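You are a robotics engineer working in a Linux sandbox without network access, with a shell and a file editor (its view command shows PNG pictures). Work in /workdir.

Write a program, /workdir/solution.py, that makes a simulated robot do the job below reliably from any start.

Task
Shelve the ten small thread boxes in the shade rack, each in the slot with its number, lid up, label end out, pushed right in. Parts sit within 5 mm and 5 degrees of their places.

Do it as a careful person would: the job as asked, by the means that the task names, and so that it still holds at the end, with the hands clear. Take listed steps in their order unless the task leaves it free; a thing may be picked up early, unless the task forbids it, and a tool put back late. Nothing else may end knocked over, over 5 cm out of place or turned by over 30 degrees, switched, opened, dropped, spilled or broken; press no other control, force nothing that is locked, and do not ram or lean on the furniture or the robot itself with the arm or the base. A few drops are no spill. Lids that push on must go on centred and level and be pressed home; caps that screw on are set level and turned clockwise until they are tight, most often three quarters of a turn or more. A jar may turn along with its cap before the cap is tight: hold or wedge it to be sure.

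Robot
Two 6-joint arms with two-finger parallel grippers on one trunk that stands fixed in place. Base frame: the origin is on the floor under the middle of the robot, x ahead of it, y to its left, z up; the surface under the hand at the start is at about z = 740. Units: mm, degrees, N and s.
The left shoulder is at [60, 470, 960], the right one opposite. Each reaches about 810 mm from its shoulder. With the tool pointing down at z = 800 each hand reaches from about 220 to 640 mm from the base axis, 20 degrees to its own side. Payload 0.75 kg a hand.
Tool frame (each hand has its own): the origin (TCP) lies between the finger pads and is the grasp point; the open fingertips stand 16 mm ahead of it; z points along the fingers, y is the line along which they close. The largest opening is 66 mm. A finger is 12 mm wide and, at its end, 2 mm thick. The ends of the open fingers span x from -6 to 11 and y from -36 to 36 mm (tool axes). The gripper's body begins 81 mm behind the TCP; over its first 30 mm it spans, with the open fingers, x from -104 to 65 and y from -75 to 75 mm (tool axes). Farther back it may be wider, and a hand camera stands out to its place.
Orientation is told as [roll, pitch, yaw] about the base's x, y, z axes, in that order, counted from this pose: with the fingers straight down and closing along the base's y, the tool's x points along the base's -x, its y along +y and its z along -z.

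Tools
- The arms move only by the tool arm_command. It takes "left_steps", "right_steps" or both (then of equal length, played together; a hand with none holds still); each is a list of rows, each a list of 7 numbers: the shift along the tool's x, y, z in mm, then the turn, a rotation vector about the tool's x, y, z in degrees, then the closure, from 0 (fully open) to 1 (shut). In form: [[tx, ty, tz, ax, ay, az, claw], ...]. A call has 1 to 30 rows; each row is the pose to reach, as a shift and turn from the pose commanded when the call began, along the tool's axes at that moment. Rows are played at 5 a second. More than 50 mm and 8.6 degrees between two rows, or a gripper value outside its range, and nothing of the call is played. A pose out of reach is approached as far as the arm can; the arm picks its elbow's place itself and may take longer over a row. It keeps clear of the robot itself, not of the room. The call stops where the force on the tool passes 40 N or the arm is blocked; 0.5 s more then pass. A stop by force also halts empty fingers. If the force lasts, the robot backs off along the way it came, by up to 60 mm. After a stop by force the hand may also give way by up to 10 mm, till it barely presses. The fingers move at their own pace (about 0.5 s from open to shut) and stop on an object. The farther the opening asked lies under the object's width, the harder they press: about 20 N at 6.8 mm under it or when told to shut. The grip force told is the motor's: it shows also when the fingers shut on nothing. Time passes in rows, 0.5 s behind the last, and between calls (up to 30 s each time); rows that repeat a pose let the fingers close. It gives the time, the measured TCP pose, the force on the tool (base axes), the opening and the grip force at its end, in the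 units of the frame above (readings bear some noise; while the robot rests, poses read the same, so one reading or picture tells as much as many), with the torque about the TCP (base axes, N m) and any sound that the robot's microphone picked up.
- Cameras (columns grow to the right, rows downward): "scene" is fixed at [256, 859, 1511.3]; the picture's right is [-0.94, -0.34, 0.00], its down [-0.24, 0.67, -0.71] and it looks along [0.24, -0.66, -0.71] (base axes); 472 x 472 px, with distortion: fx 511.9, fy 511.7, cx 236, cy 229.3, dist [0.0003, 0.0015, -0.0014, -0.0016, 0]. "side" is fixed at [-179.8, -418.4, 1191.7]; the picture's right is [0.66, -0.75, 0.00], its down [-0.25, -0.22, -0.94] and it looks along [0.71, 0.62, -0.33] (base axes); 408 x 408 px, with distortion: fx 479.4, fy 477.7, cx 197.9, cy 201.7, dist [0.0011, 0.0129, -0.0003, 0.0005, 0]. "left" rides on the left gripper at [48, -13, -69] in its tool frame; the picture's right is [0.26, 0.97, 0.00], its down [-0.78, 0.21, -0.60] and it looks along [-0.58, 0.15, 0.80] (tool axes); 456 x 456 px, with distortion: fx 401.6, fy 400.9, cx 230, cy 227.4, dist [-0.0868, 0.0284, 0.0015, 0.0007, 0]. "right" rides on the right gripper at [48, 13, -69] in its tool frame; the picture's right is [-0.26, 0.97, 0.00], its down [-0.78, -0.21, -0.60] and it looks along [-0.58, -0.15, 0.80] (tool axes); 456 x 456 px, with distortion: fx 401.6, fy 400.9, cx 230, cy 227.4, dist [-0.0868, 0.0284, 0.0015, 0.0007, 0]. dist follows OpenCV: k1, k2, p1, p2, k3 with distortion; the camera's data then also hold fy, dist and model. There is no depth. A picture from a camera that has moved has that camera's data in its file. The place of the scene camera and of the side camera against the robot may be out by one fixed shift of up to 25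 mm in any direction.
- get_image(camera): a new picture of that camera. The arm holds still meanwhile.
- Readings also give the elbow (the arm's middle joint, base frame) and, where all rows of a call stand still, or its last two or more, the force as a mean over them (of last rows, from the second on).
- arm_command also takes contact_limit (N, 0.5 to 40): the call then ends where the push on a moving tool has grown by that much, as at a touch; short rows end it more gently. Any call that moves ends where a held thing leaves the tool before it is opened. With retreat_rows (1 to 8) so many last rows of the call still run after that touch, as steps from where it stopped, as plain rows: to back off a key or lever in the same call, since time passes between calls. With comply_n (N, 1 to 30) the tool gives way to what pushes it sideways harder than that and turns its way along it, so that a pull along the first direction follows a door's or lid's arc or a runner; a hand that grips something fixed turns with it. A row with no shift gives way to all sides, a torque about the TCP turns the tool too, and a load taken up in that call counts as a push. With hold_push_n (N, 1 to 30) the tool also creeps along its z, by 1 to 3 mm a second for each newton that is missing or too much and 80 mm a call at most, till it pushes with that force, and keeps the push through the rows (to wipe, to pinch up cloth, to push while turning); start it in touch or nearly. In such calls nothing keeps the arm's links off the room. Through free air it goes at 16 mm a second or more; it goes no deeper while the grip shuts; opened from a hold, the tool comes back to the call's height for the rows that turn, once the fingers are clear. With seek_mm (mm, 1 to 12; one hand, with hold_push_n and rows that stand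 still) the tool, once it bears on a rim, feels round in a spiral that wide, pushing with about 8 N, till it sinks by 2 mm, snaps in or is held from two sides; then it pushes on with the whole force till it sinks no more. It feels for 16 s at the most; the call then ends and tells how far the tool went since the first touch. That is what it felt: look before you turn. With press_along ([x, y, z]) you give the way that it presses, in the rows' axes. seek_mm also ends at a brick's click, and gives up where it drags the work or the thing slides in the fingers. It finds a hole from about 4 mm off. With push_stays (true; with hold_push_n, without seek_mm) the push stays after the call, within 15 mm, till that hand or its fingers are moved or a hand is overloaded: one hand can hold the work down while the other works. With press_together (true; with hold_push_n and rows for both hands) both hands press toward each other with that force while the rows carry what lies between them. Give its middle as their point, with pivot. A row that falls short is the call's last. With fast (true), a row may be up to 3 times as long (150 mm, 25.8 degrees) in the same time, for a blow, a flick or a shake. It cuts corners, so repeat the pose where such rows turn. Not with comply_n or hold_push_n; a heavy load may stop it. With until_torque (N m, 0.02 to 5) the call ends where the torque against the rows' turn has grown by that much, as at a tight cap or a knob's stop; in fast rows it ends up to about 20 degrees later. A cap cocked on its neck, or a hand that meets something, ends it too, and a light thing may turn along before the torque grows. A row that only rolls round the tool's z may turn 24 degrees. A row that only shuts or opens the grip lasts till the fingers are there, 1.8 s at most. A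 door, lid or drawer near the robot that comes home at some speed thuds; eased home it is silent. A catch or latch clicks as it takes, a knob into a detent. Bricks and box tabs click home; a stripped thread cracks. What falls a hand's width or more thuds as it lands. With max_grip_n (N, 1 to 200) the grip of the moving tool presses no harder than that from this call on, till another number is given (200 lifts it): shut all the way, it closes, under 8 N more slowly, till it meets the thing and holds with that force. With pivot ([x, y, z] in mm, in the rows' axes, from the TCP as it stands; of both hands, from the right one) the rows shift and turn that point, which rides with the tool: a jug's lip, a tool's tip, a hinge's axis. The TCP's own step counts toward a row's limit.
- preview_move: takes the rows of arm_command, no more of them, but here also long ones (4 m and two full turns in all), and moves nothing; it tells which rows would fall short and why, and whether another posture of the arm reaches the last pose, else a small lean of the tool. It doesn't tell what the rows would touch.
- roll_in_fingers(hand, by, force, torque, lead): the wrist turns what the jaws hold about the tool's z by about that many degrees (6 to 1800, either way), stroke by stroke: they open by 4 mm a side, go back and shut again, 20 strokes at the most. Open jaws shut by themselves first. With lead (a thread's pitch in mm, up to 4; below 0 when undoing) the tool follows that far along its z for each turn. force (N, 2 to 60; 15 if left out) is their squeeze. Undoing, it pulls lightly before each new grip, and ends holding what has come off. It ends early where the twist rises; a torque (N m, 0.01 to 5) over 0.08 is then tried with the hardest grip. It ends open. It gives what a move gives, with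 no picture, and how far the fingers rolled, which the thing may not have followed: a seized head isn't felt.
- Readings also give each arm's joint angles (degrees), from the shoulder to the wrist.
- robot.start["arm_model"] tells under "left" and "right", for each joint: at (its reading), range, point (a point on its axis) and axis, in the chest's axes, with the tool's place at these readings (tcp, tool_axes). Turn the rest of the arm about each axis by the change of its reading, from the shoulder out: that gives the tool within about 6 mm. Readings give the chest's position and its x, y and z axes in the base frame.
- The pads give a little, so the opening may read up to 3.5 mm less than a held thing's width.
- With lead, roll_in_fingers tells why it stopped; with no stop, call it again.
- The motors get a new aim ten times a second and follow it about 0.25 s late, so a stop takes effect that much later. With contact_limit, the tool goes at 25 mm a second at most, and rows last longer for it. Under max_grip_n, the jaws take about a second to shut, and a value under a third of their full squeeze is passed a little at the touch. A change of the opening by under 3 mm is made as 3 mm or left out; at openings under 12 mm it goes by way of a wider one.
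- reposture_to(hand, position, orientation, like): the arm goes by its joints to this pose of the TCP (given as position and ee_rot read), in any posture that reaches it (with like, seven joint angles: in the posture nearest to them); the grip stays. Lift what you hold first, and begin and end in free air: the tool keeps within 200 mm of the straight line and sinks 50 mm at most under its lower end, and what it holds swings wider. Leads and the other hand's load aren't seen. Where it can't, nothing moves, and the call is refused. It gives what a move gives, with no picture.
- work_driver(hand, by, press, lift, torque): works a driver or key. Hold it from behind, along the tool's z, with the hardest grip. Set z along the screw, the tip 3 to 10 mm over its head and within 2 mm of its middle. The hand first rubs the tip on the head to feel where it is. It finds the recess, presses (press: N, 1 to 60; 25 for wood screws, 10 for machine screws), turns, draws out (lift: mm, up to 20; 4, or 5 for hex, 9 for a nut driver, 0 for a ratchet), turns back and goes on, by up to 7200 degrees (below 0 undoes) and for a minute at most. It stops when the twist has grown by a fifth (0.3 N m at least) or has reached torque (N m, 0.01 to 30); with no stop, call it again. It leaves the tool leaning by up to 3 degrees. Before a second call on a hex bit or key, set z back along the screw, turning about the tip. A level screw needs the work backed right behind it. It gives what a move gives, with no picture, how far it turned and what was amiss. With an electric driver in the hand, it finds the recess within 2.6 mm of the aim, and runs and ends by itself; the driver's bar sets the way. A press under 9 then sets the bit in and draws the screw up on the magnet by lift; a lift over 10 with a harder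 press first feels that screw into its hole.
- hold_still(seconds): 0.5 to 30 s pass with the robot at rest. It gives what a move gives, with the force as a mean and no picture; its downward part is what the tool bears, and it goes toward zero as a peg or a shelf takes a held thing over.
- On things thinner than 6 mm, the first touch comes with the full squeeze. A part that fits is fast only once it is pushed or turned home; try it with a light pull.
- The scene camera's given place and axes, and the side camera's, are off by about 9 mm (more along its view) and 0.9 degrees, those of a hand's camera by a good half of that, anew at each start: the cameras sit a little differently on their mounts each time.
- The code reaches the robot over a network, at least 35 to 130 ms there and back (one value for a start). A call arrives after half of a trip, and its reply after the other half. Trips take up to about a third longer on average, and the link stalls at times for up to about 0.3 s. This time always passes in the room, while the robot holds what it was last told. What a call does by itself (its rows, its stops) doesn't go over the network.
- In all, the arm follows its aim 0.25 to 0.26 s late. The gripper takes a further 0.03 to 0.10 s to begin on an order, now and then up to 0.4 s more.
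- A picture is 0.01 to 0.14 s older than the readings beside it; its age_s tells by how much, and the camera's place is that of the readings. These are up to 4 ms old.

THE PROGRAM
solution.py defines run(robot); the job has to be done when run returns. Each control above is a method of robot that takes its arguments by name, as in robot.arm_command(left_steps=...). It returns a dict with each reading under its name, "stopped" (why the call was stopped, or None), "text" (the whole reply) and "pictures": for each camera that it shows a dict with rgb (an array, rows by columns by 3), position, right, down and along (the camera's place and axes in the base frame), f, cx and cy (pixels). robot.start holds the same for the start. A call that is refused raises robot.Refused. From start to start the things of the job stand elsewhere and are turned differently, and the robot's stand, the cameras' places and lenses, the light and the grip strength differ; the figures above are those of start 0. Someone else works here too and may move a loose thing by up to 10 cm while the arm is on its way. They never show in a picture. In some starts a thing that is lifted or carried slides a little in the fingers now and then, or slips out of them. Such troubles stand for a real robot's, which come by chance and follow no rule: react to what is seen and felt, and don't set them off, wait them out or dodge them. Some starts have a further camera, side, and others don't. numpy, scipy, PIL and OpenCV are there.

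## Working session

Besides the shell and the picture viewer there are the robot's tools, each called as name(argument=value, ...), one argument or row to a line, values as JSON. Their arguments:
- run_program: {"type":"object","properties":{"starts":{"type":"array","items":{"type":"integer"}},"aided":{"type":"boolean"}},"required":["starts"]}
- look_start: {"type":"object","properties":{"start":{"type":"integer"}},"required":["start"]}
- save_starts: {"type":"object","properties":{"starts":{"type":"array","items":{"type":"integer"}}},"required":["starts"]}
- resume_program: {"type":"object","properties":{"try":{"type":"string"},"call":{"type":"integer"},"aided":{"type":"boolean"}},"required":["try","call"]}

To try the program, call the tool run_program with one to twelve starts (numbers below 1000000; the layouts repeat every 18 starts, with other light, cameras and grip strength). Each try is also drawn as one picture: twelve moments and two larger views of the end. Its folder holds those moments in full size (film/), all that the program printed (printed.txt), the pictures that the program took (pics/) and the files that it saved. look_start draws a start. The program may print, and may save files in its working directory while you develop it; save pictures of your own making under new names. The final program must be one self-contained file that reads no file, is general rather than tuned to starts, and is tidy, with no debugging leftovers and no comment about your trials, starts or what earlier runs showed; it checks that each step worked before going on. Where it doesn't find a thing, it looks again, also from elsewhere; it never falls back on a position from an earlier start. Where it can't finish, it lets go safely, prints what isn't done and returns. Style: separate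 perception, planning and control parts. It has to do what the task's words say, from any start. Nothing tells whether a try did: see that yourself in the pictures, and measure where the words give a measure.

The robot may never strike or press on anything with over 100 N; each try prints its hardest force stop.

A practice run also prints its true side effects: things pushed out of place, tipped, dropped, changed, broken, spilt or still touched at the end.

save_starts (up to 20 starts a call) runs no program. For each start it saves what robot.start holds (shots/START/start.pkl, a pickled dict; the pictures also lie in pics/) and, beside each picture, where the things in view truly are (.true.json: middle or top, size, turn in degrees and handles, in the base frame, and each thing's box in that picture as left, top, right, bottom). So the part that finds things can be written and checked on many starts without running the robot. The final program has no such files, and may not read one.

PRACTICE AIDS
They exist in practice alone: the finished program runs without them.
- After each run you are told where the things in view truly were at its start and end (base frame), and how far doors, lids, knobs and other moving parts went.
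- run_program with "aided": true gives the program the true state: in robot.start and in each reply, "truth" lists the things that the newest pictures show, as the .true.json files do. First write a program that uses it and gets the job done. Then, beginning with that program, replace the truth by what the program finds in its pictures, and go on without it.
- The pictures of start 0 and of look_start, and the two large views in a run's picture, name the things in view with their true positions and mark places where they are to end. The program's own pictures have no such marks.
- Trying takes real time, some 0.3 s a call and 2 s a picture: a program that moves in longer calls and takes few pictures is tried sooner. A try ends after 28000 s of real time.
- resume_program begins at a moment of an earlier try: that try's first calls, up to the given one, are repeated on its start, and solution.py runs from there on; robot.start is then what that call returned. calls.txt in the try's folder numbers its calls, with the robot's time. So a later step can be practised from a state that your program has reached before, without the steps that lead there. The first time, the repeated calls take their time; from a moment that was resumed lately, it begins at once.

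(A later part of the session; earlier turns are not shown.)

```bash
cd /workdir/dev; cat src/d_world.py
```

```text
# ======================================================================================
# World state: what the pictures so far say about the arms, the rack and the boxes
# ======================================================================================

SIDES = ("left", "right")
RACK = "rack"
FULL_OPENING = 66.0
SEATED_PLAY = 3.6

# An arm's error terms: joint offsets, sag under its own weight, shift of its base, twist of its flange,
# and a twist that holds only near the present posture.
OFFSETS, SAG, BASE, FLANGE, LOCAL = slice(0, 6), slice(6, 9), slice(9, 12), slice(12, 18), slice(18, 24)
ARM_SIGMAS = np.array([1, 1.2, 1.2, 2.5, 2.5, 2.5] + [0.5] * 3 + [3] * 3 + [1.5] * 3 + [0.5] * 3
                      + [0.7] * 3 + [0.18] * 3)
ON_BOARD = spread(80, 80, 0.4, 0.2, 0.2, 30)
ANYHOW = spread(80, 80, 80, 30, 30, 30)
MODEL_NOISE = spread(0.25, 0.25, 0.25, 0.15, 0.15, 0.15)
GATE = 30.0


def tool_reading(reply, side):
    pose = frame(reply[side + "_position"])
    pose[:3, :3] = Rotation.from_euler("xyz", reply[side + "_ee_rot"], degrees=True).as_matrix()
    return pose @ DOWN


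class Estimate:
    """A Kalman filter over both arms' errors and the poses of the rack and the boxes."""

    def __init__(self, start):
        self.chains = {side: Chain(start, side) for side in SIDES}
        self.errors = {side: np.zeros(24) for side in SIDES}
        self.mounts, self.poses = {}, {}
        self.span = {side: slice(24 * index, 24 * index + 24) for index, side in enumerate(SIDES)}
        self.span.update({name: slice(48 + 6 * index, 54 + 6 * index) for index, name in enumerate([RACK] + SLOTS)})
        self.covariance = spread(*ARM_SIGMAS, *ARM_SIGMAS, *np.zeros(66))

    @staticmethod
    def flex(joints, errors):
        upper, forearm = np.sin(joints[..., 1] * RAD), np.sin((joints[..., 1] + joints[..., 2]) * RAD)
        hand = np.sin((joints[..., 1] + joints[..., 2] + joints[..., 4]) * RAD)
        flex = np.zeros(joints.shape)
        flex[..., [1, 2, 4]] = np.stack([upper + 0.6 * forearm - 1.1, forearm - 0.8, hand], -1) * errors[SAG]
        return flex + errors[OFFSETS]

    def tool(self, side, joints, errors=None):
        """Where the tool truly is at these joint readings."""
        errors = self.errors[side] if errors is None else errors
        pose = self.chains[side].forward(joints + self.flex(joints, errors))
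        return frame(errors[BASE]) @ pose @ nudge(errors[FLANGE] + errors[LOCAL])

    def camera(self, side, joints, errors=None):
        return self.tool(side, joints, errors) @ self.mounts[side]

    def joints(self, side, poses):
        """The joint readings at which the tool truly has these poses."""
        errors = self.errors[side]
        true = self.chains[side].solve(frame(-errors[BASE]) @ poses @ inverse(nudge(errors[FLANGE] + errors[LOCAL])))
        return true - self.flex(true - self.flex(true, errors), errors)

    def margin(self, side, poses):
        return self.chains[side].margin(self.joints(side, poses))

    def forget_posture(self, side, travel):
        """Lets the local error fade as the joints move away."""
        keep, index = math.exp(-travel / 15), np.arange(len(self.covariance))[self.span[side]][LOCAL]
        self.errors[side][LOCAL] *= keep
        self.covariance[index] *= keep
        self.covariance[:, index] *= keep
        self.covariance[index, index] += ARM_SIGMAS[LOCAL] ** 2 * (1 - keep ** 2) + (ARM_SIGMAS[LOCAL] / 6) ** 2

    def put(self, name, pose, covariance):
        span = self.span[name]
        self.poses[name] = pose
        self.covariance[span] = self.covariance[:, span] = 0
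        self.covariance[span, span] = covariance

    def predict(self, side, joints, name):
        """A thing's pose in the camera's axes, and how it depends on the filter's state."""
        pose, errors = self.poses[name], self.errors[side]
        seen = inverse(self.camera(side, joints)) @ pose
        jacobian = np.zeros((6, len(self.covariance)))
        for column, step in enumerate(np.eye(24) * 1e-3, self.span[side].start):
            change = inverse(self.camera(side, joints, errors + step) @ seen) @ pose
            jacobian[:, column] = np.r_[change[:3, 3], change[[2, 0, 1], [1, 2, 0]] / RAD] / 1e-3
        jacobian[:, self.span[name]] = np.kron(np.eye(2), pose[:3, :3].T)
        return seen, jacobian

    def expect(self, side, joints, name):
        seen, jacobian = self.predict(side, joints, name)
        return seen, jacobian @ self.covariance @ jacobian.T

    def update(self, side, joints, name, fit):
        """Takes in a sighting, unless it contradicts what is known."""
        before = dict(self.errors), dict(self.poses)
        change = np.zeros(len(self.covariance))
        for _ in range(3):
            seen, jacobian = self.predict(side, joints, name)
            miss = twist(inverse(seen) @ fit.pose) + jacobian @ change
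            cross = self.covariance @ jacobian.T
            weight = np.linalg.solve(np.eye(6) + fit.information @ (MODEL_NOISE + jacobian @ cross), fit.information)
            change = cross @ weight @ miss
            self.errors = {key: errors + change[self.span[key]] for key, errors in before[0].items()}
            self.poses = {key: self.moved(pose, change[self.span[key]]) for key, pose in before[1].items()}
        if miss @ weight @ miss > GATE:
            self.errors, self.poses = before
            return False
        self.covariance -= cross @ weight @ cross.T
        self.covariance = (self.covariance + self.covariance.T) / 2
        return True

    @staticmethod
    def moved(pose, change):
        return frame(pose[:3, 3] + change[:3], change[3:]) @ frame(-pose[:3, 3]) @ pose


@dataclass
class Load:
    """A box in a hand; its pose is in tool axes."""
    side: str
    slot: tuple
    pose: np.ndarray
    measured: bool = False

    @property
    def quarter(self):
        """The face of the box that the hand came over."""
        return quarter(DOWN @ self.pose)

    def firm(self):
        """Whether the box was seen with the fingertips well down its sides."""
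        x, _, z = apply(inverse(self.pose @ QUARTER_TURNS[self.quarter]), FINGERTIP)
        return self.measured and z < BOX_HALF[2] - 11 and abs(x) < BOX_HALF[0] - 8

    def fills(self, opening):
        return -5.5 < opening - 2 * BOX_HALF[1 + self.quarter % 2] < 3


class World:
    """Boxes go by the slot that they belong in."""

    def __init__(self, start):
        self.estimate = Estimate(start)
        self.told_mounts, self.last_joints = {}, {}
        self.finger_share = dict.fromkeys(SIDES, 0.0)
        self.swatches = {slot: [] for slot in SLOTS}
        self.lettering = dict.fromkeys(SLOTS, 0.0)
        self.missing = set(SLOTS)
        self.unconfirmed = set(SLOTS)
        self.creams = {side: [] for side in SIDES}
        self.stray = None
        self.in_sight = {}
        self.rack_sure = False
        self.load = None

    @property
    def rack(self):
        return self.estimate.poses.get(RACK)

    def rack_known(self):
        return self.rack_sure and all(self.swatches.values())

    def pose(self, slot):
        return self.estimate.poses[slot]

    def lying(self):
        held = self.load and self.load.slot
        return [slot for slot in SLOTS if slot not in self.missing and slot != held]

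    def blocks(self, *without):
        return [Block(self.pose(slot), BOX_HALF) for slot in self.lying() if slot not in without]

    def touching(self, slot):
        """The boxes that were last seen right by or under this one."""
        block = Block(self.pose(slot), BOX_HALF)
        return {other for other in SLOTS
                if other in self.estimate.poses and block.distance(apply(self.pose(other), BOX_POINTS)).min() < 8}

    def offset(self, slot):
        """The box's twist from its place in the rack."""
        return twist(inverse(self.rack @ slot_pose(slot)) @ self.pose(slot))

    def on_shelf(self, slot):
        """Whether the box was last known to rest on its shelf, lined up with its slot."""
        if slot not in self.estimate.poses:
            return False
        x, y, z, roll, pitch, yaw = self.offset(slot)
        return (SHELF_FRONT[slot[0]] - SEATED_X < x < 10
                and abs(y) < 7 and abs(z) < 5 and max(abs(roll), abs(pitch)) < 5 and abs(yaw) < 9)

    def in_lane(self, slot):
        return slot in self.lying() and self.on_shelf(slot)

    def seated(self, slot):
        return self.in_lane(slot) and self.offset(slot)[0] > -SEATED_PLAY

    def release(self, tool):
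        load, self.load = self.load, None
        self.estimate.put(load.slot, tool @ load.pose, spread(4, 4, 4, 3, 3, 3))
        self.unconfirmed = set(SLOTS)

    def shove(self, slot, fingertips):
        """Expects a box to lie just ahead of the fingertips that pushed it."""
        ahead = apply(inverse(self.rack @ slot_pose(slot)), fingertips)[0] + BOX_HALF[0]
        depth = np.clip(ahead, self.offset(slot)[0], 0)
        self.estimate.put(slot, self.rack @ slot_pose(slot) @ frame(X * depth), spread(4, 2.5, 1.5, 0.7, 0.7, 1.5))
        self.unconfirmed = set(SLOTS)

    def lose(self, tool):
        self.missing.add(self.load.slot)
        self.release(tool)

    def learn_mount(self, side, reply, picture):
        """Needs a picture taken at rest, with the readings that go with it."""
        self.told_mounts[side] = inverse(tool_reading(reply, side)) @ View(picture).told
        self.estimate.mounts[side] = self.told_mounts[side]

    def observe(self, side, picture, opening):
        """Takes in a hand camera's picture and gives the joint readings at which it was taken."""
        view, estimate = View(picture), self.estimate
        joints = estimate.chains[side].solve(view.told @ inverse(self.told_mounts[side]))
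        estimate.forget_posture(side, np.abs(joints - self.last_joints.get(side, joints)).max())
        self.last_joints[side] = joints
        if self.rack is None or self.finger_share[side] < 0.7 and opening > 60:
            self.see_fingers(side, view, opening)
        view.mask_fingers(inverse(estimate.mounts[side]), opening)
        self.in_sight = {}
        if self.load and self.load.side == side:
            self.see_load(side, view)
        self.see_rack(side, view)
        if self.rack_known():
            self.see_boxes(side, view)
        return joints

    def cover(self, side, *without):
        """What may hide things from the camera, in its axes."""
        blocks = self.blocks(*without) + rack_solids(self.rack)
        to_camera = inverse(self.estimate.camera(side, self.last_joints[side]))
        blocks = [Block(to_camera @ block.pose, block.half) for block in blocks]
        if self.load and self.load.side == side and self.load.slot not in without:
            blocks.append(Block(inverse(self.estimate.mounts[side]) @ self.load.pose, BOX_HALF + 1.5))
        return blocks

    def see_fingers(self, side, view, opening):
        fit = fit_fingers(view, inverse(self.told_mounts[side]), opening)
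        if fit.share(least=50) > max(0.6, self.finger_share[side]):
            self.finger_share[side] = fit.share(least=50)
            self.estimate.mounts[side] = inverse(fit.pose)

    def see_load(self, side, view):
        mount, load = self.estimate.mounts[side], self.load
        fit = fit_held_box(view, inverse(mount), load.pose, self.cover(side, load.slot))
        load.measured = fit is not None
        if fit:
            fit = fit.turned() if self.ends_swapped(load.slot, fit.label_evidence) else fit
            load.pose = mount @ fit.pose
            self.in_sight[load.slot] = fit

    def see_rack(self, side, view):
        estimate, joints = self.estimate, self.last_joints[side]
        if self.rack_sure:
            guess, covariance = estimate.expect(side, joints, RACK)
            fit = track_rack(view, guess, covariance, self.cover(side))
            if not (fit and estimate.update(side, joints, RACK, fit)):
                plain = project_edges(view, guess, RACK_EDGES, self.cover(side))[2].sum() > 140
                self.rack_sure = not (plain and inverse(guess)[0, 3] < SHELF_FRONT[0] - 20)
                return
        else:
            fit = self.find_rack_anew(side, view)
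            if fit is None:
                return
        self.in_sight[RACK] = fit
        blocks = self.cover(side)
        for slot, tints in self.swatches.items():
            colour = swatch_tint(view, fit.pose, slot, blocks) if len(tints) < 5 else None
            if colour is not None:
                tints.append(colour)

    def find_rack_anew(self, side, view):
        """Places the rack, with the boxes on its shelves, where it shows; gives the fit if it is sure."""
        estimate, joints = self.estimate, self.last_joints[side]
        camera, old = estimate.camera(side, joints), self.rack
        shelved = {slot: inverse(old) @ self.pose(slot) for slot in self.lying() if self.on_shelf(slot)}
        fit, sure = find_rack(view, camera, 0 if any(tier for tier, _ in shelved) else 1)
        if fit is None or old is not None and not sure:
            return None
        estimate.put(RACK, level(camera @ fit.pose, BOARD_Z), spread(80, 80, 0.1, 0.05, 0.05, 30))
        self.rack_sure = sure and estimate.update(side, joints, RACK, fit)
        for slot, pose in shelved.items():
            estimate.put(slot, self.rack @ pose, spread(4, 3, 2, 1, 1, 2))
        return fit if self.rack_sure else None

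    def identify(self, colour):
        """The slot whose swatch has the lid's colour, if one clearly has."""
        if colour is None:
            return None
        misses = np.array([colour + np.log(CREAM) - np.median(self.swatches[slot], axis=0) for slot in SLOTS])
        distances = colour_distance(misses)
        best, second = np.argsort(distances)[:2]
        return SLOTS[best] if distances[best] < min(0.35, 0.7 * distances[second]) else None

    def see_boxes(self, side, view):
        """Tracks the known boxes, looks at lids that none of them accounts for, and then for a stray box's colour."""
        held = self.load and self.load.slot
        for slot in SLOTS:
            if slot in self.estimate.poses and slot != held:
                self.see_known_box(side, view, slot)
        camera = self.estimate.camera(side, self.last_joints[side])
        for pose in find_ovals(view, camera):
            self.see_new_box(side, view, pose)
        if self.stray in self.missing and self.creams[side]:
            self.see_tumbled_box(side, view, self.stray)

    def see_new_box(self, side, view, guess):
        held = self.load and self.load.slot
        open_slots = [slot for slot in SLOTS if not (slot in self.in_sight or slot == held or self.seated(slot))]
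        blocks = self.cover(side, *open_slots)
        fit = fit_new_box(view, guess, blocks)
        slot = fit and self.identify(lid_tint(view, fit.pose, blocks))
        if slot in open_slots:
            self.take_sighting(side, view, slot, fit)

    def see_tumbled_box(self, side, view, slot):
        """What the picture leaves open about the way round goes by how the box last lay."""
        camera = self.estimate.camera(side, self.last_joints[side])
        cream, blocks = np.median(self.creams[side], axis=0), self.cover(side)
        shade = cream - np.log(CREAM) + np.median(self.swatches[slot], axis=0)
        last, options = self.estimate.poses.get(slot, np.eye(4)), []
        for fit in find_tumbled_boxes(view, camera, shade, blocks):
            pose, colours = camera @ fit.pose, rim_colours(view, camera, fit.pose, blocks)
            lowest = apply(pose, BOX_POINTS)[:, 2].min() - BOARD_Z
            room = min(block.distance(apply(fit.pose, BOX_POINTS)).min() for block in blocks)
            matching = sum(self.identify(colour - cream) == slot for colour in colours)
            if -6 < lowest < 50 and room > -6 and matching > max(0.7 * len(colours), 10):
                doubt = 3 * fit.missed() + np.linalg.norm(twist(inverse(last) @ pose)[3:]) / 40
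                options.append((fit.found.sum() - doubt + 12 * (np.abs(pose[2, :3]).max() > 0.99), fit))
        if options:
            self.take_sighting(side, view, slot, max(options, key=lambda option: option[0])[1])
            self.missing -= self.touching(slot)

    def see_known_box(self, side, view, slot):
        guess, covariance = self.estimate.expect(side, self.last_joints[side], slot)
        blocks = self.cover(side, slot)
        fit = track_box(view, guess, covariance, blocks, bare=self.pose(slot)[2, 2] < 0.9 and slot not in self.missing)
        if fit and (self.on_shelf(slot) or self.identify(lid_tint(view, fit.pose, blocks)) in (slot, None)):
            self.take_sighting(side, view, slot, fit)
        elif faces_camera(guess, 25) and guess[2, 3] < 520 and not self.seated(slot):
            if project_edges(view, guess, OVAL_EDGES, blocks)[2].mean() > 0.8:
                self.missing.add(slot)

    def take_sighting(self, side, view, slot, fit):
        estimate, joints = self.estimate, self.last_joints[side]
        known = slot in estimate.poses
        if known and (estimate.camera(side, joints) @ fit.pose)[:3, 0] @ self.pose(slot)[:3, 0] < 0:
            fit = fit.turned()
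        if not (known and estimate.update(side, joints, slot, fit)):
            if self.seated(slot):
                return
            pose = estimate.camera(side, joints) @ fit.pose
            if not (known and gap(pose, self.pose(slot)) < 15):
                self.lettering[slot] = 0.0
            estimate.put(slot, level(pose, BOARD_Z + BOX_HALF[2]), ON_BOARD)
            if not estimate.update(side, joints, slot, fit):
                estimate.put(slot, pose, ANYHOW)
                estimate.update(side, joints, slot, fit)
        if self.ends_swapped(slot, lettering_bias(view, fit.pose, self.cover(side, slot)) + fit.label_evidence):
            estimate.poses[slot], fit = self.pose(slot) @ HALF_TURN, fit.turned()
        cream = view.colour(apply(fit.pose, OVAL_GROUND)) if fit.share(OVAL, 50) > 0.9 else None
        if cream is not None and not self.on_shelf(slot):
            self.creams[side].append(np.log(cream + 8))
        self.missing.discard(slot)
        self.unconfirmed.discard(slot)
        self.in_sight[slot] = fit

    def ends_swapped(self, slot, evidence):
        """Adds to the evidence for the box's label end; gives whether it now speaks for the other end."""
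        total = self.lettering[slot] + evidence
        self.lettering[slot] = min(abs(total), 2.0)
        return total < 0
```

```bash
cd /workdir/dev; cat src/e_planning.py src/f_control.py
```

```text
# ======================================================================================
# Planning: poses and paths from the world state; nothing here moves the robot
# ======================================================================================

NARROW_OPENING, RELEASE_OPENING, PUSH_OPENING = 58.0, 61.0, 28.0
CARRY_LIFT = 64.0
TIPPING_ANGLE = 62.0


def tool_pose(place, tilt=0.0, roll=0.0, yaw=0.0):
    """The tool pointing down, then leaning so that it points ahead."""
    return frame(place, Z * yaw) @ frame(rotation=X * roll) @ frame(rotation=-Y * tilt) @ DOWN


def raised(poses, height):
    return frame(Z * height) @ poses


def withdrawn(grasp, distance):
    """A grasp, in the box's axes, with the fingers drawn back across the box."""
    way = unit(np.cross(grasp[:3, 1], X))
    return frame(-distance * np.sign(way @ grasp[:3, 2]) * way) @ grasp


def grasp_pose(along, up, tilt, roll, yaw):
    return frame(rotation=Z * yaw) @ tool_pose((along, 0, up), tilt, roll)


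def hover_pose(along, up, tilt, roll, yaw):
    """Above a grasp, and as far back as the camera needs to see the lid."""
    back, _, height = apply(frame(rotation=Y * tilt), (48, 0, 69))
    ahead = back - 25 - (height + 55) * math.tan(min(tilt + 22, 57) * RAD)
    return frame(Z * up, Z * yaw) @ frame(rotation=X * roll) @ tool_pose((ahead, 0, 76 - up), tilt)


# Grasps across the box, in its axes. The box rights itself between the fingers of a rolled tool.
GRASP_TABLE = np.vstack([grid((-42, -34, -26, -14, 0, 14, 28, 40), (3, 9, 16), range(-36, 43, 6), (0,), (0, 180)),
                         grid((-34, -14, 14, 34), (10,), range(-36, 37, 12), (-18, -12, -6, 6, 12, 18), (0, 180))])
GRASPS = np.array([grasp_pose(*row) for row in GRASP_TABLE])
HOLDS = np.array([grasp_pose(*row * (1, 1, 1, 0, 1)) for row in GRASP_TABLE])
HOVERS = np.array([hover_pose(*row) for row in GRASP_TABLE])
HOLD_HOVERS = np.array([hover_pose(*row * (1, 1, 1, 0, 1)) for row in GRASP_TABLE])
BLIND = np.array([not faces_camera(inverse(hold @ frame((48, 0, -69))), 10) for hold in HOLDS])
STAGES = np.array([frame((x, y, BOX_HALF[2]), Z * yaw)
                   for x, y, yaw in grid((-245, -215, -185, -155), range(-330, 331, 30), range(-180, 180, 20))])


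def hand_points(opening):
    return np.vstack([finger_points(opening), HAND_POINTS])


def clearance(poses, points, blocks):
    """The least distance between the points, at each pose, and the blocks."""
    cloud = apply(poses, points)
    middle = cloud.mean(1)
    radius = np.linalg.norm(points - points.mean(0), axis=1).max()
    least = np.full(len(poses), 60.0)
    for block in blocks:
        near = block.distance(middle) < radius + 60
        if near.any():
            least[near] = np.minimum(least[near], block.distance(cloud[near]).min(1))
    return least


def shortfall(value, wanted):
    return np.maximum(wanted - value, 0)


@dataclass
class Job:
    """One box to be picked up with one of the table's grasps; without a stage it goes straight into its slot."""
    cost: float
    slot: tuple
    side: str
    choice: int = 0
    stage: np.ndarray = None
    quarter: int = 0

    def pose(self, table):
        return QUARTER_TURNS[self.quarter] @ table[self.choice]


class Planner:
    def __init__(self, world):
        self.world, self.estimate = world, world.estimate
        self.setbacks = {slot: 15.0 * BLIND for slot in SLOTS}
        self.failures = dict.fromkeys(SLOTS, 0)

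    def fixed(self):
        return keep_outs(self.world.rack) + rack_bulk(self.world.rack)

    def nearest_side(self, point):
        return min(SIDES, key=lambda side: np.linalg.norm(self.estimate.chains[side].shoulder - point))

    @property
    def shelver(self):
        return self.nearest_side(self.world.rack[:3, 3])

    def park_pose(self, side):
        return tool_pose(self.estimate.chains[side].shoulder + (240, 0, 110))

    # ---- Looking

    def viewpoint(self, side, now, target, distance, tilt=-12.0, yaw=None, through=(2, 0, 22)):
        """A free pose from which the camera sees the target between the fingers, or None."""
        eye = self.estimate.mounts[side][:3, 3]
        aim = eye + distance * unit(through - eye)
        table = grid(tilt + np.arange(-16, 33, 8), heading(self.world.rack) + np.arange(-165, 181, 15))
        poses = np.array([tool_pose(target, lean, yaw=turn) @ frame(-aim) for lean, turn in table])
        margin = self.estimate.margin(side, poses)
        wanted = heading(now @ DOWN) if yaw is None else heading(self.world.rack) + yaw
        cost = np.abs(table[:, 0] - tilt) + 0.3 * np.abs(wrap(table[:, 1] - wanted)) + shortfall(margin, 8)
        room = clearance(poses, hand_points(FULL_OPENING), self.fixed() + self.world.blocks())
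        cost[(margin < 0) | (room < 30)] = np.inf
        return poses[cost.argmin()] if np.isfinite(cost.min()) else None

    # ---- Grasping

    def reach_costs(self, side, boxes, grasps, hovers):
        """What the arm's reach adds to each of these grasps on each of these boxes."""
        tools = boxes[:, None] @ grasps
        poses = np.stack([tools, raised(tools, CARRY_LIFT), boxes[:, None] @ hovers])
        joints = self.estimate.joints(side, poses)
        margin = self.estimate.chains[side].margin(joints).min(0)
        steady = np.ptp(joints, axis=0).max(-1) < 60
        return np.where((margin > 0) & steady, shortfall(margin, 8), np.inf)

    def grasp_costs(self, side, slot, box, grasps, hovers):
        """Cost and best opening of each grasp, by reach and by the room round the box."""
        costs = np.tile(self.reach_costs(side, box[None], grasps, hovers), (2, 1))
        usable = np.isfinite(costs[0])
        tools, others, fixed = box @ grasps[usable], self.world.blocks(slot), self.fixed()
        body = np.minimum(clearance(tools, HAND_POINTS, fixed + others + [Block(box, BOX_HALF)]),
                          clearance(box @ hovers[usable], hand_points(FULL_OPENING), fixed + others))
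        for cost, opening in zip(costs, (FULL_OPENING, NARROW_OPENING)):
            fingers = finger_points(opening)
            tips = clearance(tools, fingers[:TIP_COUNT], others)
            firm = np.min([body - 4, tips + 1.5, clearance(tools, fingers, fixed)], axis=0)
            fits = clearance(tools, fingers, [Block(box, BOX_HALF)]) > 2
            flanks = clearance(tools, fingers, others)
            penalty = 2 * shortfall(firm, 7) + 1.5 * shortfall(flanks, 5) + 4 * shortfall(flanks, 0)
            cost[usable] += np.where(fits & (firm > 2.5), penalty + (FULL_OPENING - opening) / 2, np.inf)
        return costs.min(0), np.where(costs[0] <= costs[1], FULL_OPENING, NARROW_OPENING)

    # ---- Shelving

    def lane(self, slot, nose, lift=0.0):
        """The box level and in line with its slot, by the depth of its nose and its height over the shelf."""
        return self.world.rack @ slot_pose(slot) @ frame((nose - BOX_HALF[0] - SEATED_X, 0, lift))

    def entry(self, slot):
        return self.lane(slot, SHELF_FRONT[slot[0]] - 16, (30, 18)[slot[0]])

    def release_depth(self, slot, grasp):
        """How deep the nose can go with this grasp, or None if the box would not rest on the shelf there."""
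        points = apply(grasp, hand_points(RELEASE_OPENING))
        low = points[points[:, 2] + slot_pose(slot)[2, 3] < 158]
        middle = min(SHELF_FRONT[1] - 6 - low[:, 0].max(), -25)
        return middle + BOX_HALF[0] if middle > SHELF_FRONT[slot[0]] + 9 else None

    def back_off(self, grasp):
        """How far the hand must draw back to be behind the box's label end."""
        return apply(grasp, FINGERTIP)[0] + BOX_HALF[0] + 16

    def shelving_cost(self, slot, grasp, blocks):
        nose = self.release_depth(slot, grasp)
        if nose is None:
            return np.inf
        boxes = np.array([self.entry(slot), self.lane(slot, SHELF_FRONT[slot[0]], 2), self.lane(slot, nose)])
        tools = np.array([*boxes, self.lane(slot, nose - self.back_off(grasp))]) @ grasp
        joints = self.estimate.joints(self.shelver, tools)
        margin = self.estimate.chains[self.shelver].margin(joints).min()
        if margin < 0 or np.ptp(joints, axis=0).max() > 60:
            return np.inf
        room = min(clearance(tools, hand_points(RELEASE_OPENING), blocks + keep_outs(self.world.rack)).min(),
                   clearance(boxes, BOX_POINTS, blocks).min())
        support = nose - BOX_HALF[0] - SHELF_FRONT[slot[0]]
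        return np.inf if room < 5 else shortfall(margin, 8) + shortfall(room, 15) + 2 * shortfall(support, 15)

    def loose_blocks(self, without):
        return [Block(self.world.pose(slot), BOX_HALF) for slot in self.world.lying()
                if slot != without and not self.world.seated(slot)]

    def shelving_costs(self, slot, blocks):
        along, up, tilt, roll, yaw = GRASP_TABLE.T
        costs = 0.4 * np.abs(along - (-26, -34)[slot[0]]) + 0.7 * (up - 3) + 0.25 * np.abs(tilt - 14)
        costs += 0.8 * shortfall(30, tilt)
        costs[(roll != 0) | (yaw != 0) | (tilt < 0) | (along > -20)] = np.inf
        for index in np.flatnonzero(np.isfinite(costs)):
            costs[index] += self.shelving_cost(slot, GRASPS[index], blocks)
        return costs

    def push_pose(self, slot, depth, lean):
        """The fingertips at this depth in line with the slot."""
        return self.world.rack @ tool_pose((depth, *slot_pose(slot)[1:3, 3]), *lean) @ frame(-FINGERTIP)

    def push_lean(self, slot, start):
        """Tilt and roll with which the fingertips can push the box home from this depth, or None."""
        home, options = SEATED_X - BOX_HALF[0], []
        for lean in grid(range(28, 53, 4), range(-30, 31, 10)):
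            tools = np.array([self.push_pose(slot, depth, lean) for depth in np.linspace(start, home + 2, 4)])
            joints = self.estimate.joints(self.shelver, tools)
            margin = self.estimate.chains[self.shelver].margin(joints).min()
            if margin > 0 and np.ptp(joints, axis=0).max() < 60:
                points = hand_points(PUSH_OPENING)
                room = min(clearance(tools, points[points[:, 2] < -10], self.fixed()).min() + 3,
                           clearance(tools, points, self.loose_blocks(slot)).min())
                if room > 4:
                    cost = 0.3 * abs(lean[0] - 36) + 0.2 * abs(lean[1]) + shortfall(margin, 10) + shortfall(room, 8)
                    options.append((cost, tuple(lean)))
        return min(options)[1] if options else None

    # ---- Choosing the next job

    def direct_job(self, slot, box, shelving):
        chosen = np.flatnonzero(np.isfinite(shelving))
        if not len(chosen):
            return Job(np.inf, slot, self.shelver)
        costs = self.grasp_costs(self.shelver, slot, box, GRASPS[chosen], HOVERS[chosen])[0]
        costs += shelving[chosen] + self.setbacks[slot][chosen]
        return Job(costs.min(), slot, self.shelver, chosen[costs.argmin()])

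    def stage_costs(self, slot, shelving, origin):
        """Places on the board where the box may be set down, and how well they serve for shelving it."""
        stages = self.world.rack @ STAGES
        corners = apply(STAGES, BOX_POINTS)
        room = clearance(stages, BOX_POINTS, self.world.blocks(slot) + rack_bulk(self.world.rack))
        costs = 0.4 * shortfall(room, 55) + 0.02 * np.linalg.norm(stages[:, :3, 3] - origin[:3, 3], axis=1)
        costs += 0.02 * np.abs(wrap(np.degrees(np.arctan2(stages[:, 1, 0], stages[:, 0, 0])) - heading(origin)))
        costs += 0.3 * shortfall(corners[..., 0].min(1), -265)
        costs[(room < 22) | (corners[..., 0].min(1) < -290) | (np.abs(corners[..., 1]).max(1) > 375)] = np.inf
        chosen = np.flatnonzero(np.isfinite(shelving))
        onward = self.reach_costs(self.shelver, stages, GRASPS[chosen], HOVERS[chosen]) + shelving[chosen]
        onward = onward.min(1, initial=np.inf)
        return stages, costs, onward

    def best_stage(self, side, slot, origin, rest, grasps, hovers, grasp_costs=0):
        """Cost, grasp and pose for setting a box down, resting as given, so that it is nearer to being shelved."""
        shelving = self.shelving_costs(slot, [])
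        stages, costs, onward = self.stage_costs(slot, shelving, origin)
        if not np.isfinite(self.shelving_costs(slot, self.loose_blocks(slot))).any():
            costs += 60 * (np.abs(STAGES[:, 1, 3]) < 230)
        away = np.linalg.norm(stages[:, :3, 3] - self.estimate.chains[self.shelver].shoulder, axis=1)
        onward = np.minimum(onward, 60 + away / 10)
        rough = costs + onward + (self.reach_costs(side, stages @ rest, grasps, hovers) + grasp_costs).min(1)
        best = np.inf, 0, None
        for rank, index in enumerate(np.argsort(rough)[:200]):
            if rough[index] >= best[0] or rank >= 10 and best[2] is not None:
                break
            placing = self.grasp_costs(side, slot, stages[index] @ rest, grasps, hovers)[0] + grasp_costs
            if np.isfinite(placing.min()):
                cost = costs[index] + placing.min()
                cost += min(self.direct_job(slot, stages[index], shelving).cost, 60 + away[index] / 10)
                if cost < best[0]:
                    best = cost, placing.argmin(), stages[index] @ rest
        return best

    def relay_job(self, slot, side, rest):
        box = self.world.pose(slot)
        turn = QUARTER_TURNS[quarter(box)]
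        along, up, tilt, roll, _ = GRASP_TABLE.T
        costs = self.grasp_costs(side, slot, box, turn @ GRASPS, turn @ HOVERS)[0] + self.setbacks[slot]
        costs += 0.2 * np.abs(along + 8) + 0.25 * np.abs(tilt - 6) + 1.2 * np.abs(roll)
        costs += 0.7 * np.abs(up - (16 if quarter(box) else 3))
        chosen = np.array([index for index in np.argsort(costs)[:70] if np.isfinite(costs[index])])
        if not len(chosen):
            return Job(np.inf, slot, side)
        hovers = raised(HOLDS[chosen], 68) if quarter(box) else HOLD_HOVERS[chosen]
        cost, index, stage = self.best_stage(side, slot, box, rest, turn @ HOLDS[chosen], turn @ hovers, costs[chosen])
        return Job(cost + 15, slot, side, chosen[index], stage, quarter(box))

    def relay_jobs(self, slot):
        """A box that is not lid up is let go on an edge, so that it tips a quarter turn toward lid up."""
        turns = quarter(self.world.pose(slot))
        rests = [raised(resting(frame(rotation=X * (way * TIPPING_ANGLE - 90 * turns))), 8)
                 for way in ((), (1,), (1, -1), (-1,))[turns]]
        return [self.relay_job(slot, side, rest) for side in SIDES for rest in rests or [np.eye(4)]]

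    def best_job(self, slots):
        """The cheapest job; boxes in front of the rack go first, as they are in the others' way."""
        def rank(job):
            aside = abs(apply(inverse(self.world.rack), self.world.pose(job.slot)[:3, 3])[1])
            return job.cost + 0.02 * aside + 10 * shortfall(2, self.failures[job.slot])

        jobs = [self.direct_job(slot, self.world.pose(slot), self.shelving_costs(slot, self.loose_blocks(slot)))
                for slot in slots if quarter(self.world.pose(slot)) == 0]
        if not any(job.cost < 25 for job in jobs):
            jobs += [job for slot in slots for job in self.relay_jobs(slot)]
        return min((job for job in jobs if np.isfinite(job.cost)), key=rank, default=None)

    def next_job(self, slots):
        """Boxes that do not lie flat come first, as they may rest on others."""
        askew = [slot for slot in slots if not lies_flat(self.world.pose(slot)) and self.failures[slot] < 5]
        return self.best_job(askew) or self.best_job([slot for slot in slots if slot not in askew])

    def note_setback(self, job):
        """Makes grasps like one that failed dearer, so that another is tried."""
        unlike = np.abs(GRASP_TABLE - GRASP_TABLE[job.choice]) / (12, 12, 10, 10, 1)
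        self.setbacks[job.slot] += 8 * np.exp(-np.square(unlike).sum(1))
        self.failures[job.slot] += 1

    # ---- Paths

    def line(self, side, poses):
        """Joint readings along straight lines through the poses."""
        path = [blend(a, b, share) for a, b in zip(poses, poses[1:]) for share in np.linspace(0, 1, 9)]
        return self.estimate.joints(side, np.array(path))

    def route(self, side, start, goal, load=None):
        """Joint readings along a free path that is as low as it can be and keeps a held box level, or None."""
        points = hand_points(FULL_OPENING)
        blocks = self.world.blocks() + (self.fixed() if self.world.rack is not None else [])
        if load is not None:
            points = np.vstack([points, apply(load, BOX_POINTS)])
        ends = clearance(np.array([start, goal]), points, blocks)
        chain = self.estimate.chains[side]
        least_margin = min(0, self.estimate.margin(side, np.array([start, goal])).min()) - 3
        for wanted, rise in itertools.product((18, 8), (0, 30, 60, 100, 150, 210)):
            for poses in self.sweeps(side, start, goal, rise):
                joints = self.estimate.joints(side, poses)
                if chain.margin(joints).min() < least_margin or np.abs(np.diff(joints, axis=0)).max() > 25:
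                    continue
                if load is not None and wanted > 10 and self.overhang(poses @ load) > 0:
                    continue
                away = np.linalg.norm(poses[:, None, :3, 3] - poses[[0, -1], :3, 3], axis=2)
                if (clearance(poses, points, blocks) > np.minimum(wanted, (ends - 2 + 0.1 * away).min(1))).all():
                    return joints
        return None

    def overhang(self, boxes):
        """How far a carried box strays toward the board's front edge, beyond where it starts and ends."""
        x = apply(inverse(self.world.rack), boxes[:, :3, 3])[:, 0]
        return min(-255, x[0] - 15, x[-1] - 15) - x.min()

    def sweeps(self, side, start, goal, rise):
        """Ways up, across and down: straight, bowed toward the robot, and by the joints."""
        top = min(start[2, 3], goal[2, 3]) + rise
        first, last = (raised(pose, shortfall(pose[2, 3], top)) for pose in (start, goal))
        up = [blend(start, first, share) for share in np.linspace(0, 1, 4, endpoint=False)]
        down = [blend(last, goal, share) for share in np.linspace(0.25, 1, 4)]
        shares = np.linspace(0, 1, 31)
        spin = wrap(heading(last[:, 1:]) - heading(first[:, 1:]))
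        for turn, bow, lever in itertools.product((spin, spin - math.copysign(360, spin)), (None, 0, 90), (0, -200)):
            a, c = apply(first, Z * lever), apply(last, Z * lever)
            b = (a + c) / 2 if bow is None else np.r_[min(a[0], c[0]) - bow, max(a, c, key=lambda end: end[0])[1:]]
            b[2] = max(a[2], c[2])
            unturned = frame(rotation=-Z * turn) @ last
            across = [frame(rotation=Z * turn * share) @ blend(first, unturned, share) for share in shares]
            for pose, share in zip(across, shares):
                pose[:3, 3] = (1 - share) ** 2 * a + 2 * share * (1 - share) * b + share ** 2 * c - pose[:3, 2] * lever
            yield np.array(up + across + down)
        a, c = self.estimate.joints(side, np.array([first, last]))
        if np.isfinite([a, c]).all():
            yield np.array(up + [self.estimate.tool(side, a + (c - a) * share) for share in shares] + down)


# ======================================================================================
# Control: moving one arm against its friction and working its fingers
# ======================================================================================

BRISK, CARRYING, GENTLE = 34.0, 22.0, 10.0
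GRIP_FORCE = 16.0


class Interrupted(Exception):
    """A step did not go as planned."""


class Arm:
    """Poses given to an arm are true poses; paces are in mm a row."""

    def __init__(self, robot, side, world):
        self.robot, self.side, self.world = robot, side, world
        self.chain = world.estimate.chains[side]
        self.claw = 0.0
        self.trim = np.zeros((2, 6))
        self.read(robot.start)
        self.resync()

    @property
    def pose(self):
        return self.world.estimate.tool(self.side, self.joints)

    @property
    def load(self):
        load = self.world.load
        return load if load and load.side == self.side else None

    def read(self, reply):
        self.reply = reply
        self.opening = reply[self.side + "_gripper_width"]
        joints = self.chain.solve(tool_reading(reply, self.side))
        signs = np.array([-1, 1, 1, -1, 1, -1]) if self.side == "left" else 1
        told = np.delete(reply[self.side + "_joint angles"], 2) * signs
        self.joints = joints if np.abs(joints - told).max() < 3 else told

    def drag(self, joints, sense):
        """How far the aim must lead each joint, for its weight and its friction, when it turns this way."""
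        reach = np.linalg.norm((self.chain.forward(joints)[:3, 3] - self.chain.shoulder)[:2])
        weight = np.array([0, -0.0027 * reach - 0.22 * bool(self.load), -0.35, 0, 0, 0])
        friction = np.array([0.17, 0.3 + 0.0016 * reach, 0.42, 0.18, 0.21, 0.2])
        return weight + sense * friction + np.abs(sense) * np.where(sense > 0, self.trim[1], self.trim[0])

    def resync(self):
        """Sets the arm's aim anew, to a pose that leaves it where it is; rows count from that aim."""
        self.sense = np.zeros(6)
        self.aim = self.joints + self.drag(self.joints, self.sense)
        pose = self.chain.forward(self.aim)
        orientation = Rotation.from_matrix((pose @ DOWN)[:3, :3]).as_euler("xyz", degrees=True)
        try:
            self.read(self.robot.reposture_to(hand=self.side, position=pose[:3, 3].tolist(),
                                              orientation=orientation.tolist(),
                                              like=list(self.reply[self.side + "_joint angles"])))
        except self.robot.Refused:
            pass

    def play(self, aims, **options):
        for first in range(0, len(aims), 30):
            batch, origin = aims[first:first + 30], inverse(self.chain.forward(self.aim))
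            rows = [[*twist(origin @ self.chain.forward(aim)).tolist(), self.claw] for aim in batch]
            try:
                self.read(self.robot.arm_command(**{self.side + "_steps": rows}, **options))
            except self.robot.Refused as refusal:
                self.resync()
                raise Interrupted("the move was refused") from refusal
            self.aim = batch[-1]
            trouble = self.reply["stopped"] or ("out of reach" if "out of reach" in self.reply["text"] else None)
            if trouble:
                self.resync()
            if self.load and self.claw == 1 and self.opening < 2 * BOX_HALF[2] - 12:
                self.world.lose(self.pose)
                trouble = "the box slipped out"
            if trouble:
                raise Interrupted(trouble)

    def time_path(self, path, pace):
        """Rows along a path of joint angles that start and end softly."""
        path = np.vstack([self.joints, path])
        places = np.array([self.chain.forward(joints)[:3, 3] for joints in path])
        steps = np.maximum(np.linalg.norm(np.diff(places, axis=0), axis=1), 5 * np.abs(np.diff(path, axis=0)).max(1))
        length = np.r_[0, np.cumsum(steps + 1e-6)]
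        share = np.linspace(0, 1, int(1.3 * length[-1] / pace) + 3)[1:]
        stations = length[-1] * (0.3 * share + 0.35 * (1 - np.cos(math.pi * share)))
        return np.array([np.interp(stations, length, column) for column in path.T]).T

    def follow(self, path, pace, touching=False):
        """Moves along a path of joint readings, with each aim led by the joint's drag."""
        if not np.isfinite(path).all():
            raise Interrupted("out of reach")
        start, anchor, lead, aims = self.joints, self.joints, self.aim - self.joints, [self.aim]
        surplus = np.clip(lead - self.drag(start, self.sense), -0.4, 0.4)
        sense, moved, steady = self.sense, np.zeros(6, bool), self.sense != 0
        for joints in self.time_path(path, pace):
            turning = np.abs(joints - anchor) > 0.06
            sense, anchor = np.where(turning, np.sign(joints - anchor), sense), np.where(turning, joints, anchor)
            moved, steady = moved | turning, steady & (sense == self.sense)
            carried = steady * np.exp(-np.abs(anchor - start) / 1.5)
            lead = np.where(moved, self.drag(anchor, sense) + carried * surplus, lead)
            aims += self.between(aims[-1], anchor + lead)
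        if not moved.any():
            return
        self.sense = sense
        self.play(aims[1:] + aims[-1:])
        if not touching:
            index = np.flatnonzero((np.abs(self.joints - start) > 0.3) & moved & (carried < 0.5))
            self.trim[(sense[index] > 0).astype(int), index] -= 0.25 * np.clip(self.joints - anchor, -0.5, 0.5)[index]

    def between(self, first, last):
        """Aims from one to the next, no farther apart than rows may be."""
        step = twist(inverse(self.chain.forward(first)) @ self.chain.forward(last))
        count = int(max(np.linalg.norm(step[:3]) / 45, np.linalg.norm(step[3:]) / 7.5)) + 1
        return list(np.linspace(first, last, count + 1)[1:])

    def miss(self, goal):
        """How far the fingertips, or the ends of a held box, are from where this pose would put them."""
        probes = apply(self.load.pose, np.outer((-1, 1), X * BOX_HALF)) if self.load else [FINGERTIP]
        return np.abs(apply(goal, probes) - apply(self.pose, probes)).max()

    def settle(self, goal, tolerance):
        for slack in (0, 0.3, 0.8, 3):
            if tolerance + slack < self.miss(goal) < 9:
                self.follow(self.world.estimate.joints(self.side, goal)[None], GENTLE)
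        if self.miss(goal) > tolerance + 3:
            raise Interrupted("the hand is held up")

    def set_opening(self, opening):
        claw = float(1 - opening / FULL_OPENING)
        if claw != self.claw:
            self.claw = claw
            self.play([self.aim] * 3, max_grip_n=GRIP_FORCE)

    def look(self):
        picture = self.robot.get_image(camera=self.side)["pictures"][self.side]
        if self.side not in self.world.told_mounts:
            self.world.learn_mount(self.side, self.reply, picture)
        self.joints = self.world.observe(self.side, picture, self.opening)
```

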